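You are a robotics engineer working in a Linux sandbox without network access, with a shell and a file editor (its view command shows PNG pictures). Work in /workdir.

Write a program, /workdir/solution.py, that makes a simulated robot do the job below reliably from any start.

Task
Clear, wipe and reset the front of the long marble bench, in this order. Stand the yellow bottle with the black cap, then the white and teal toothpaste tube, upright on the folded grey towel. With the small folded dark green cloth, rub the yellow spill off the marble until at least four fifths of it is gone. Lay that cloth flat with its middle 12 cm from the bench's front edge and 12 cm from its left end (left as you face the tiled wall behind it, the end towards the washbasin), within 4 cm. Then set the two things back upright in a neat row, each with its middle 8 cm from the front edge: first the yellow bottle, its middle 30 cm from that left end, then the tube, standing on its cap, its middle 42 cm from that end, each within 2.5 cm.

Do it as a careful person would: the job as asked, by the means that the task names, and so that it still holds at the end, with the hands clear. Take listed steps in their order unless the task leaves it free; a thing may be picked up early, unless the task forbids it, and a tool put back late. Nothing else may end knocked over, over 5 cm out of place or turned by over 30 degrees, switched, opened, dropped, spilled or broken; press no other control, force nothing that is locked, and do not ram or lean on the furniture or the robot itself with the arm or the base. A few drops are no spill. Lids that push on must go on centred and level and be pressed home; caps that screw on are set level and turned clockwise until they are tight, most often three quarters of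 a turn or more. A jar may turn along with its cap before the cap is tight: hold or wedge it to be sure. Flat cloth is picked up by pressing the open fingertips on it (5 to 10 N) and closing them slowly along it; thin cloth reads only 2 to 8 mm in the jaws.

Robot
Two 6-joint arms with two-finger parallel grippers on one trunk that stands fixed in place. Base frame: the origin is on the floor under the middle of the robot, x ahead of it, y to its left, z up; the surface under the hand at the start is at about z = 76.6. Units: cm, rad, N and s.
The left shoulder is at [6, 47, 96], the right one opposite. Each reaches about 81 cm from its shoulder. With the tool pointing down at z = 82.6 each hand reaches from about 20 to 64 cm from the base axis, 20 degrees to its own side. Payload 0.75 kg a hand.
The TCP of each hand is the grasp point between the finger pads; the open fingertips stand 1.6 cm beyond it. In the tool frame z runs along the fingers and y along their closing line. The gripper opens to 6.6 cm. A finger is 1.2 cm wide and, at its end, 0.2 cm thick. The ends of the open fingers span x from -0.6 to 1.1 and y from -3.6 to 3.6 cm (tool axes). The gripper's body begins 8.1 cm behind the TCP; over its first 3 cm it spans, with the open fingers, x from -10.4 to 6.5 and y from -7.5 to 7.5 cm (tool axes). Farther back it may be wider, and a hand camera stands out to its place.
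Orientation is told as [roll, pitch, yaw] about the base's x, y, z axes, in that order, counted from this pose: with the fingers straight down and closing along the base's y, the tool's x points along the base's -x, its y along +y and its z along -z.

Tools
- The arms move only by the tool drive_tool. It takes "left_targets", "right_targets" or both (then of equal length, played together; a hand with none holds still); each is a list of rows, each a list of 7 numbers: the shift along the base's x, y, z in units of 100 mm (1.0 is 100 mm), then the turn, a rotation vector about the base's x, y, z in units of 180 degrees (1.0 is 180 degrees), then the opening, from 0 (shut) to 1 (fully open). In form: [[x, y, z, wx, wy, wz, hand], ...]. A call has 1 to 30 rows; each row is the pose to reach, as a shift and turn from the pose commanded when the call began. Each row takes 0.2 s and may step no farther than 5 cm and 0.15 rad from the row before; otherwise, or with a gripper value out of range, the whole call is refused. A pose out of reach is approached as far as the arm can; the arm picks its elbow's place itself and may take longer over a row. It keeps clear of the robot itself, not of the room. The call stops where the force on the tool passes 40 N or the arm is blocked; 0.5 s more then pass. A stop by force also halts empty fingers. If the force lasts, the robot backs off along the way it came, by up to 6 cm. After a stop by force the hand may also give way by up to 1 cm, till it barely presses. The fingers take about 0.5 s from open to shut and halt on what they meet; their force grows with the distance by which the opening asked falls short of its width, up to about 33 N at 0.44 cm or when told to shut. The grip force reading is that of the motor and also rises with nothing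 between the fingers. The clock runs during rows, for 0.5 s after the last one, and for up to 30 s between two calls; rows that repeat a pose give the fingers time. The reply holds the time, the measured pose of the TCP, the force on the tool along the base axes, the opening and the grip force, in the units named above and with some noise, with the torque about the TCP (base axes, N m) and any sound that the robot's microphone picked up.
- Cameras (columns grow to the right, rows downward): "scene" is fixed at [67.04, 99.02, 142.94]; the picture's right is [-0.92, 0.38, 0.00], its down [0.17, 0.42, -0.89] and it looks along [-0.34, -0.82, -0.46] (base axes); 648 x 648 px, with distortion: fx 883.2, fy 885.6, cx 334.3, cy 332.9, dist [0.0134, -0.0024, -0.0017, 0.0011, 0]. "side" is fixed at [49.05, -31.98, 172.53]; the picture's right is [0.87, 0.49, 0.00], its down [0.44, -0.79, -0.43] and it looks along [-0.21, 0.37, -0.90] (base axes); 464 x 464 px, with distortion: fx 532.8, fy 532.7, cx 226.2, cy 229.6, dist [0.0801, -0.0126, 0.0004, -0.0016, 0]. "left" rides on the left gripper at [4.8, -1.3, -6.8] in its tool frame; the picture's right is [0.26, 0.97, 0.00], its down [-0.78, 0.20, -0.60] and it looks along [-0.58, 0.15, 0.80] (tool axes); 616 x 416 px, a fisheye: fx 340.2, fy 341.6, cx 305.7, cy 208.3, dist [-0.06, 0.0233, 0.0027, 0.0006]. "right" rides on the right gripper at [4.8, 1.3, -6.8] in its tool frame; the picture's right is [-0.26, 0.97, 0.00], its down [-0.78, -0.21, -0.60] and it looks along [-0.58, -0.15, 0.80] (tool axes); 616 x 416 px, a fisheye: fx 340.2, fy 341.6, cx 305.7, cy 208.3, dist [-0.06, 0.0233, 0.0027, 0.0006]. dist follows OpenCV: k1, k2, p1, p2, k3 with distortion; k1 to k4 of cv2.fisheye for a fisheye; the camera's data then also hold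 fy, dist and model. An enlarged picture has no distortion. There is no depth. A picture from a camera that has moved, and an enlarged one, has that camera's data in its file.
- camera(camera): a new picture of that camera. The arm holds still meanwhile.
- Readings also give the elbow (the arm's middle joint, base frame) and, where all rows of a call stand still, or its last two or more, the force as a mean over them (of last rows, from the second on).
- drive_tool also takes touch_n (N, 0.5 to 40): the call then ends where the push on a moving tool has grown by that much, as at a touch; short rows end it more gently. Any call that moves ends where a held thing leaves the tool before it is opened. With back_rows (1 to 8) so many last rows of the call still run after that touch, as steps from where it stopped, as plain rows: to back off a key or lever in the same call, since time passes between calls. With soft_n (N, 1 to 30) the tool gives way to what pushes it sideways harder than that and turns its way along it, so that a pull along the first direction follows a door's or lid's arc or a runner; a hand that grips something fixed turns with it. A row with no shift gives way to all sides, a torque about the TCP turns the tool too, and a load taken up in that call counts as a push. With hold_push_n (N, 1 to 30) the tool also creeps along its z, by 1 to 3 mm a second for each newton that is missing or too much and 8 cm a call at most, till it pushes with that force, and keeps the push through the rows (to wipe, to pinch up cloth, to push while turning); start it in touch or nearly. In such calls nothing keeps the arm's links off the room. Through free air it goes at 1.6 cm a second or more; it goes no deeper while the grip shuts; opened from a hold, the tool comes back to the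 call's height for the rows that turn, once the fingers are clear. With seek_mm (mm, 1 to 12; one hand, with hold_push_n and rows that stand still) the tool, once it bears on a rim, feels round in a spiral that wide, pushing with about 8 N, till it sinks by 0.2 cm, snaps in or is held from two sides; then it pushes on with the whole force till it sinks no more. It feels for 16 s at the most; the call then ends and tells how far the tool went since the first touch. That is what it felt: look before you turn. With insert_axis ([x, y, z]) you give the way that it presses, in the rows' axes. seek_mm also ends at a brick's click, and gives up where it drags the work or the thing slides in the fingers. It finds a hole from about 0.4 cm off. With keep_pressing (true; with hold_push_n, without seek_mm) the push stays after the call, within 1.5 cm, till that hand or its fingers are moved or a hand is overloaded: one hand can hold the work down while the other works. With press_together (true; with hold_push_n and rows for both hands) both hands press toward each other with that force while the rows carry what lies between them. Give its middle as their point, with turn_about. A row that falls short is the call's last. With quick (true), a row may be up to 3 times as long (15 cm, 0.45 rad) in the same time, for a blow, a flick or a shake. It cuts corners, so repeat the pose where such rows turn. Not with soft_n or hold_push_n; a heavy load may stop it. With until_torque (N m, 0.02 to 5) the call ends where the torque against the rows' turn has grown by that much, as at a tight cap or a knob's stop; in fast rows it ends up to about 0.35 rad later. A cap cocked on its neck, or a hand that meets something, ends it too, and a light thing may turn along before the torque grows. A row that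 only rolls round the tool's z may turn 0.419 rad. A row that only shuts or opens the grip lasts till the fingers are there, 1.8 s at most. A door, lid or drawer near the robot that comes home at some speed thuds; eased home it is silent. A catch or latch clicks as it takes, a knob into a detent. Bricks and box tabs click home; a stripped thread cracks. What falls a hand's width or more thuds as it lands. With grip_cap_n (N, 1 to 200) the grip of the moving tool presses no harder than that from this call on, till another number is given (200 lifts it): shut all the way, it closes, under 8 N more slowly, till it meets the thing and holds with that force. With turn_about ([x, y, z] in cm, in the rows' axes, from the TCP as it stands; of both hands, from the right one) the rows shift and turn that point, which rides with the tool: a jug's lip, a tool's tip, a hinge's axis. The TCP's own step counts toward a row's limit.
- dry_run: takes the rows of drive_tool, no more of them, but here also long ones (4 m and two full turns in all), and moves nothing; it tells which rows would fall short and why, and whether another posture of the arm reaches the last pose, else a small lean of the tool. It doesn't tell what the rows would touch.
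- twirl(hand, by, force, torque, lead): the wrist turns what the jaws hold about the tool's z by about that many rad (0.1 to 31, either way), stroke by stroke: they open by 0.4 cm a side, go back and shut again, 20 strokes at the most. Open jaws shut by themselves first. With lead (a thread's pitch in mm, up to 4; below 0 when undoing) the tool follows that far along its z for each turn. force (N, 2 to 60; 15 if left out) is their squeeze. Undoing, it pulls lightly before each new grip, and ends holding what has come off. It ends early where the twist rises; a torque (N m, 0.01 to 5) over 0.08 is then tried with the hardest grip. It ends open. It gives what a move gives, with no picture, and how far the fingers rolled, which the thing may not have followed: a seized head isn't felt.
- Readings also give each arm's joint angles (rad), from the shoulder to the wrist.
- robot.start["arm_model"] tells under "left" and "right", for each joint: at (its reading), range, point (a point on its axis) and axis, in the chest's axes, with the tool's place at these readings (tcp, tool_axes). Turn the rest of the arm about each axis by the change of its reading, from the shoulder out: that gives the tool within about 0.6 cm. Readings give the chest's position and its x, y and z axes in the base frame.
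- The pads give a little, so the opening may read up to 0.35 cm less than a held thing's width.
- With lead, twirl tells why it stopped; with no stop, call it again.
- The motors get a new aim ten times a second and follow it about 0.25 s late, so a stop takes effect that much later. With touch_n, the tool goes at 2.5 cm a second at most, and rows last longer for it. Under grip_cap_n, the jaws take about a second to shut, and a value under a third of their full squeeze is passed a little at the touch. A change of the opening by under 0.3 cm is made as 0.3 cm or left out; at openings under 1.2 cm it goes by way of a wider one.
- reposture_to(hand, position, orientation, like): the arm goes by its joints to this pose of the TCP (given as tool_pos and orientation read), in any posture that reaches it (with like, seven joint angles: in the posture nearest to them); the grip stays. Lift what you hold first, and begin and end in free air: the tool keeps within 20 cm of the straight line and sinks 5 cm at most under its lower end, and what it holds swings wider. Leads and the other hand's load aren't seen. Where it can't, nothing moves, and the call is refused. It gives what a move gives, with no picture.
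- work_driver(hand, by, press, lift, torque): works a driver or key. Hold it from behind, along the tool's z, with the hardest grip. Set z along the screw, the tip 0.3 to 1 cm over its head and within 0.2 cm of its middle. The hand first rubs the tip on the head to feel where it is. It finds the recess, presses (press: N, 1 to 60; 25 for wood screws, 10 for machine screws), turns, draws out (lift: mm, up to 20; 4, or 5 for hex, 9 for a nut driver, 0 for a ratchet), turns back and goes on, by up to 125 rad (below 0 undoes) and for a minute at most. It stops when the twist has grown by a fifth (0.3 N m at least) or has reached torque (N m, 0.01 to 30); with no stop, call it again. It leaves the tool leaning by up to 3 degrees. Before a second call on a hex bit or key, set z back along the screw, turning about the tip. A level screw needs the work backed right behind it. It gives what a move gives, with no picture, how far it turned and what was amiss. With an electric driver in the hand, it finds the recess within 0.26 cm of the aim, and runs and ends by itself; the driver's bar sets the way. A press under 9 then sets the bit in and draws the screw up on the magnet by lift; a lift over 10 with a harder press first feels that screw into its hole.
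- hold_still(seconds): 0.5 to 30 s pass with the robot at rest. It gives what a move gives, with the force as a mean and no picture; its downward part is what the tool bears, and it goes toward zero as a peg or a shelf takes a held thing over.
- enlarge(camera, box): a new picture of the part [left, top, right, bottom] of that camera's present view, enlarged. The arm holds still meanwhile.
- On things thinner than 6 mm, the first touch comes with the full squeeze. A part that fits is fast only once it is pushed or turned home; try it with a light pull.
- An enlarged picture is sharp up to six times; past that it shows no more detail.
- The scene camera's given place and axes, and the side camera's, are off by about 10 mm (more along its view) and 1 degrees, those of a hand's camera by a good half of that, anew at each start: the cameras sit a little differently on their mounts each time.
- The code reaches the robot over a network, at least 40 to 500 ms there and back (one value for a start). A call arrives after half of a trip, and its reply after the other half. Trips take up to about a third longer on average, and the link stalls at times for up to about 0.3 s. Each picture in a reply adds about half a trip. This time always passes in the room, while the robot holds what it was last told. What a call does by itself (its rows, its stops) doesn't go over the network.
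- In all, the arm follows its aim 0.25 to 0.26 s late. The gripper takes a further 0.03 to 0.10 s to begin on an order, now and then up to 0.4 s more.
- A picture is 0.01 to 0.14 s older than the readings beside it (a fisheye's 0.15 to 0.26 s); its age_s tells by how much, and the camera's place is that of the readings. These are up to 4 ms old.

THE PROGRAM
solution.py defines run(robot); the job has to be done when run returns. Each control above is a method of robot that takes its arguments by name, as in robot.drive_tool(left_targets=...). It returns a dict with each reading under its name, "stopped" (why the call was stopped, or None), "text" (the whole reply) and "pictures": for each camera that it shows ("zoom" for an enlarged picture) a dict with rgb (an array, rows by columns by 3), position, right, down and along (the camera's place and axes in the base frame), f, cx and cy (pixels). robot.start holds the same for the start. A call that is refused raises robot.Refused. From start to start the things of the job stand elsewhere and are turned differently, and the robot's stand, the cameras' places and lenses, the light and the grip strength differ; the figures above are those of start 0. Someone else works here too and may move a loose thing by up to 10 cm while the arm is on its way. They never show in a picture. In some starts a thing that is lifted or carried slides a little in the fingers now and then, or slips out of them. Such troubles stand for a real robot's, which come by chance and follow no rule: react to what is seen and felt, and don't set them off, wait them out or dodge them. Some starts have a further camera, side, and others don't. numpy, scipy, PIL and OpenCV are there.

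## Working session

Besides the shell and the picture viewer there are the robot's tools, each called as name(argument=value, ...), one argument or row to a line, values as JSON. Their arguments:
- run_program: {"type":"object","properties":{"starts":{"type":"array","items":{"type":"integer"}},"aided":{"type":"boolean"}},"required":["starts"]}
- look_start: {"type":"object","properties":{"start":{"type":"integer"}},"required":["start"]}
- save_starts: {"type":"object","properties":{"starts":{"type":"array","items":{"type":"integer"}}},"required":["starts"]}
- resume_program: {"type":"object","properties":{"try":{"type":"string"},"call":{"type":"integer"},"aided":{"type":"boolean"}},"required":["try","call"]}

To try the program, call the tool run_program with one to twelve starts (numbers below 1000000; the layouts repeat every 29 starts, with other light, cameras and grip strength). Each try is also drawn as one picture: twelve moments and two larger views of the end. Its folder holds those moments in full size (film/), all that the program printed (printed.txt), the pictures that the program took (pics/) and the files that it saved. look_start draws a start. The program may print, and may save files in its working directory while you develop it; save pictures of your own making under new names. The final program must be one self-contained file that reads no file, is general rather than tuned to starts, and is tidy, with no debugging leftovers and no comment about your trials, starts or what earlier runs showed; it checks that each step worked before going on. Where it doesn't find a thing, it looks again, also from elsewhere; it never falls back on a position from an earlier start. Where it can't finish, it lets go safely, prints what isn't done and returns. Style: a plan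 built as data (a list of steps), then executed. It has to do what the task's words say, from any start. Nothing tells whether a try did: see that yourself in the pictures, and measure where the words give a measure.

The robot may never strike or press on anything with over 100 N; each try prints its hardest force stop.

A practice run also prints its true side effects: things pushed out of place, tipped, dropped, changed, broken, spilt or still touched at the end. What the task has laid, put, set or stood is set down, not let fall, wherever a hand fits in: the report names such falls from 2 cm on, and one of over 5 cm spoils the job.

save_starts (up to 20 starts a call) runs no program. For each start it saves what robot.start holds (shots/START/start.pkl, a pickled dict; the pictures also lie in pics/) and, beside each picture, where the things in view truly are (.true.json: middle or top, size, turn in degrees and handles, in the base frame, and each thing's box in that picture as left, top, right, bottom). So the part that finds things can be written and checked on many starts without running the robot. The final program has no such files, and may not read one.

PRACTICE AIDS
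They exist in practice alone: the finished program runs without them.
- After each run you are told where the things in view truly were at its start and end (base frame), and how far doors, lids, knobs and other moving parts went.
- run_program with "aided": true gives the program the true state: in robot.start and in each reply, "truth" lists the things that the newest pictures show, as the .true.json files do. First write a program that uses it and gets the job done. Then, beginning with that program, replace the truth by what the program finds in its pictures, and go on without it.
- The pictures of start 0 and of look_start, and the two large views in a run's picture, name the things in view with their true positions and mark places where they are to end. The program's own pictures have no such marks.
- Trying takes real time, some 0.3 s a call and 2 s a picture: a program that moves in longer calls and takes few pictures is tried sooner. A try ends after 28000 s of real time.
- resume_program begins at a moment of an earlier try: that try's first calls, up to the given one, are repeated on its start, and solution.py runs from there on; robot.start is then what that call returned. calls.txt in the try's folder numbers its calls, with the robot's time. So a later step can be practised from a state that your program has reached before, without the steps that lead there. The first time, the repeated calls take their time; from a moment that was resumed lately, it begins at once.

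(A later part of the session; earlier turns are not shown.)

View /workdir/dev/ends_022.png

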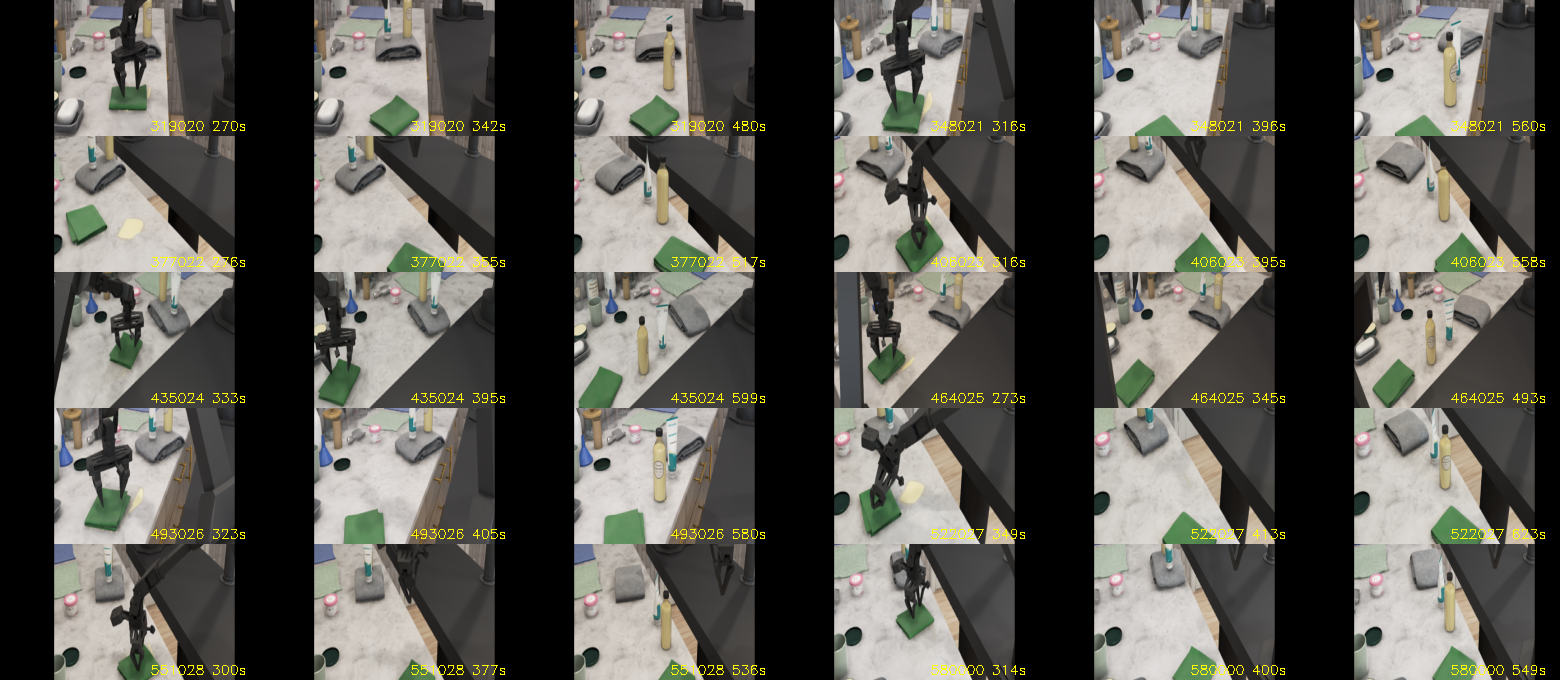

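View /workdir/runs/022_start435024/film.png

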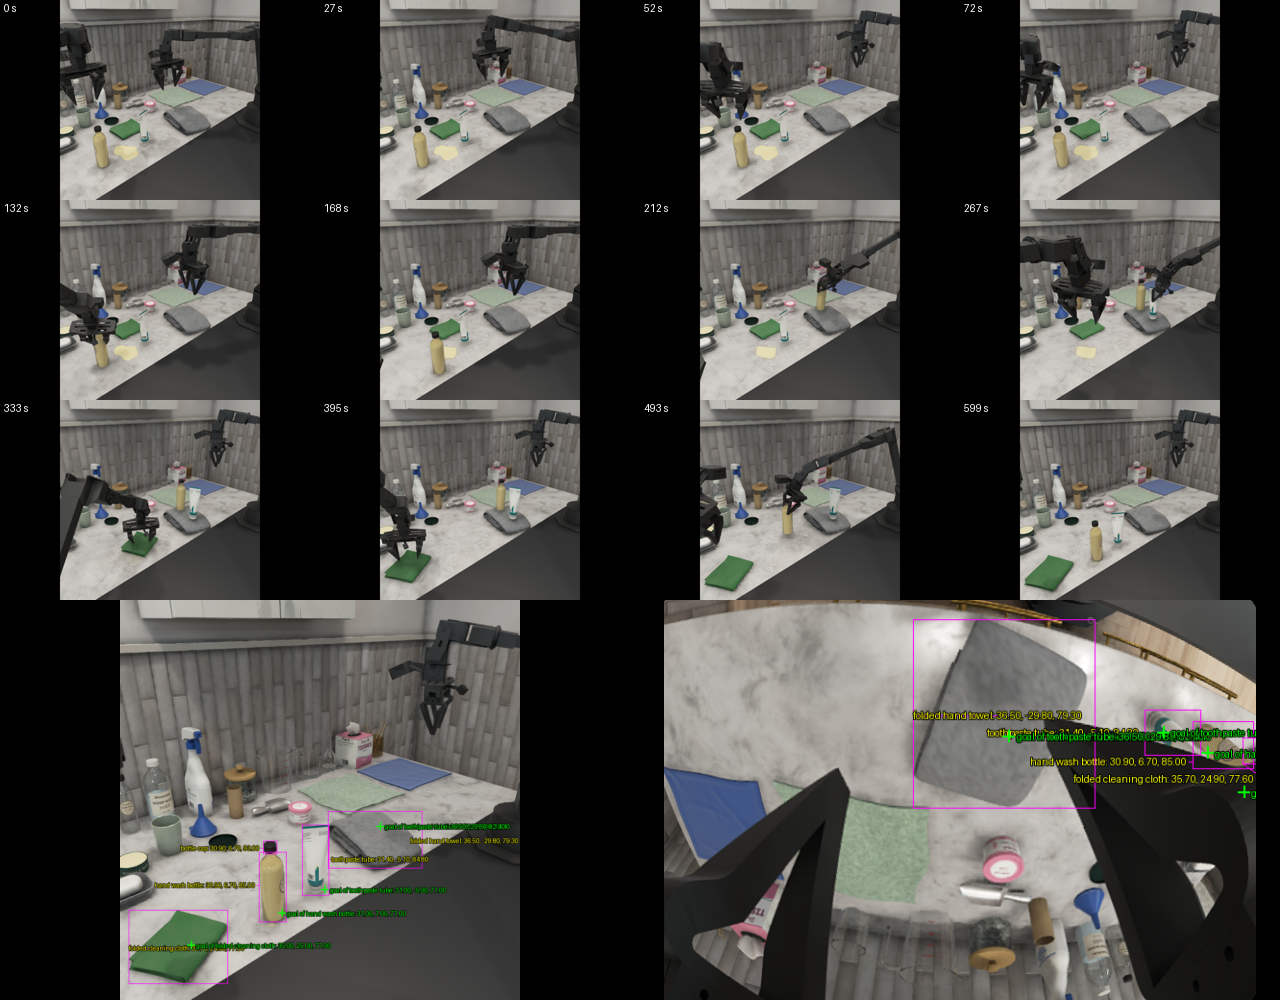

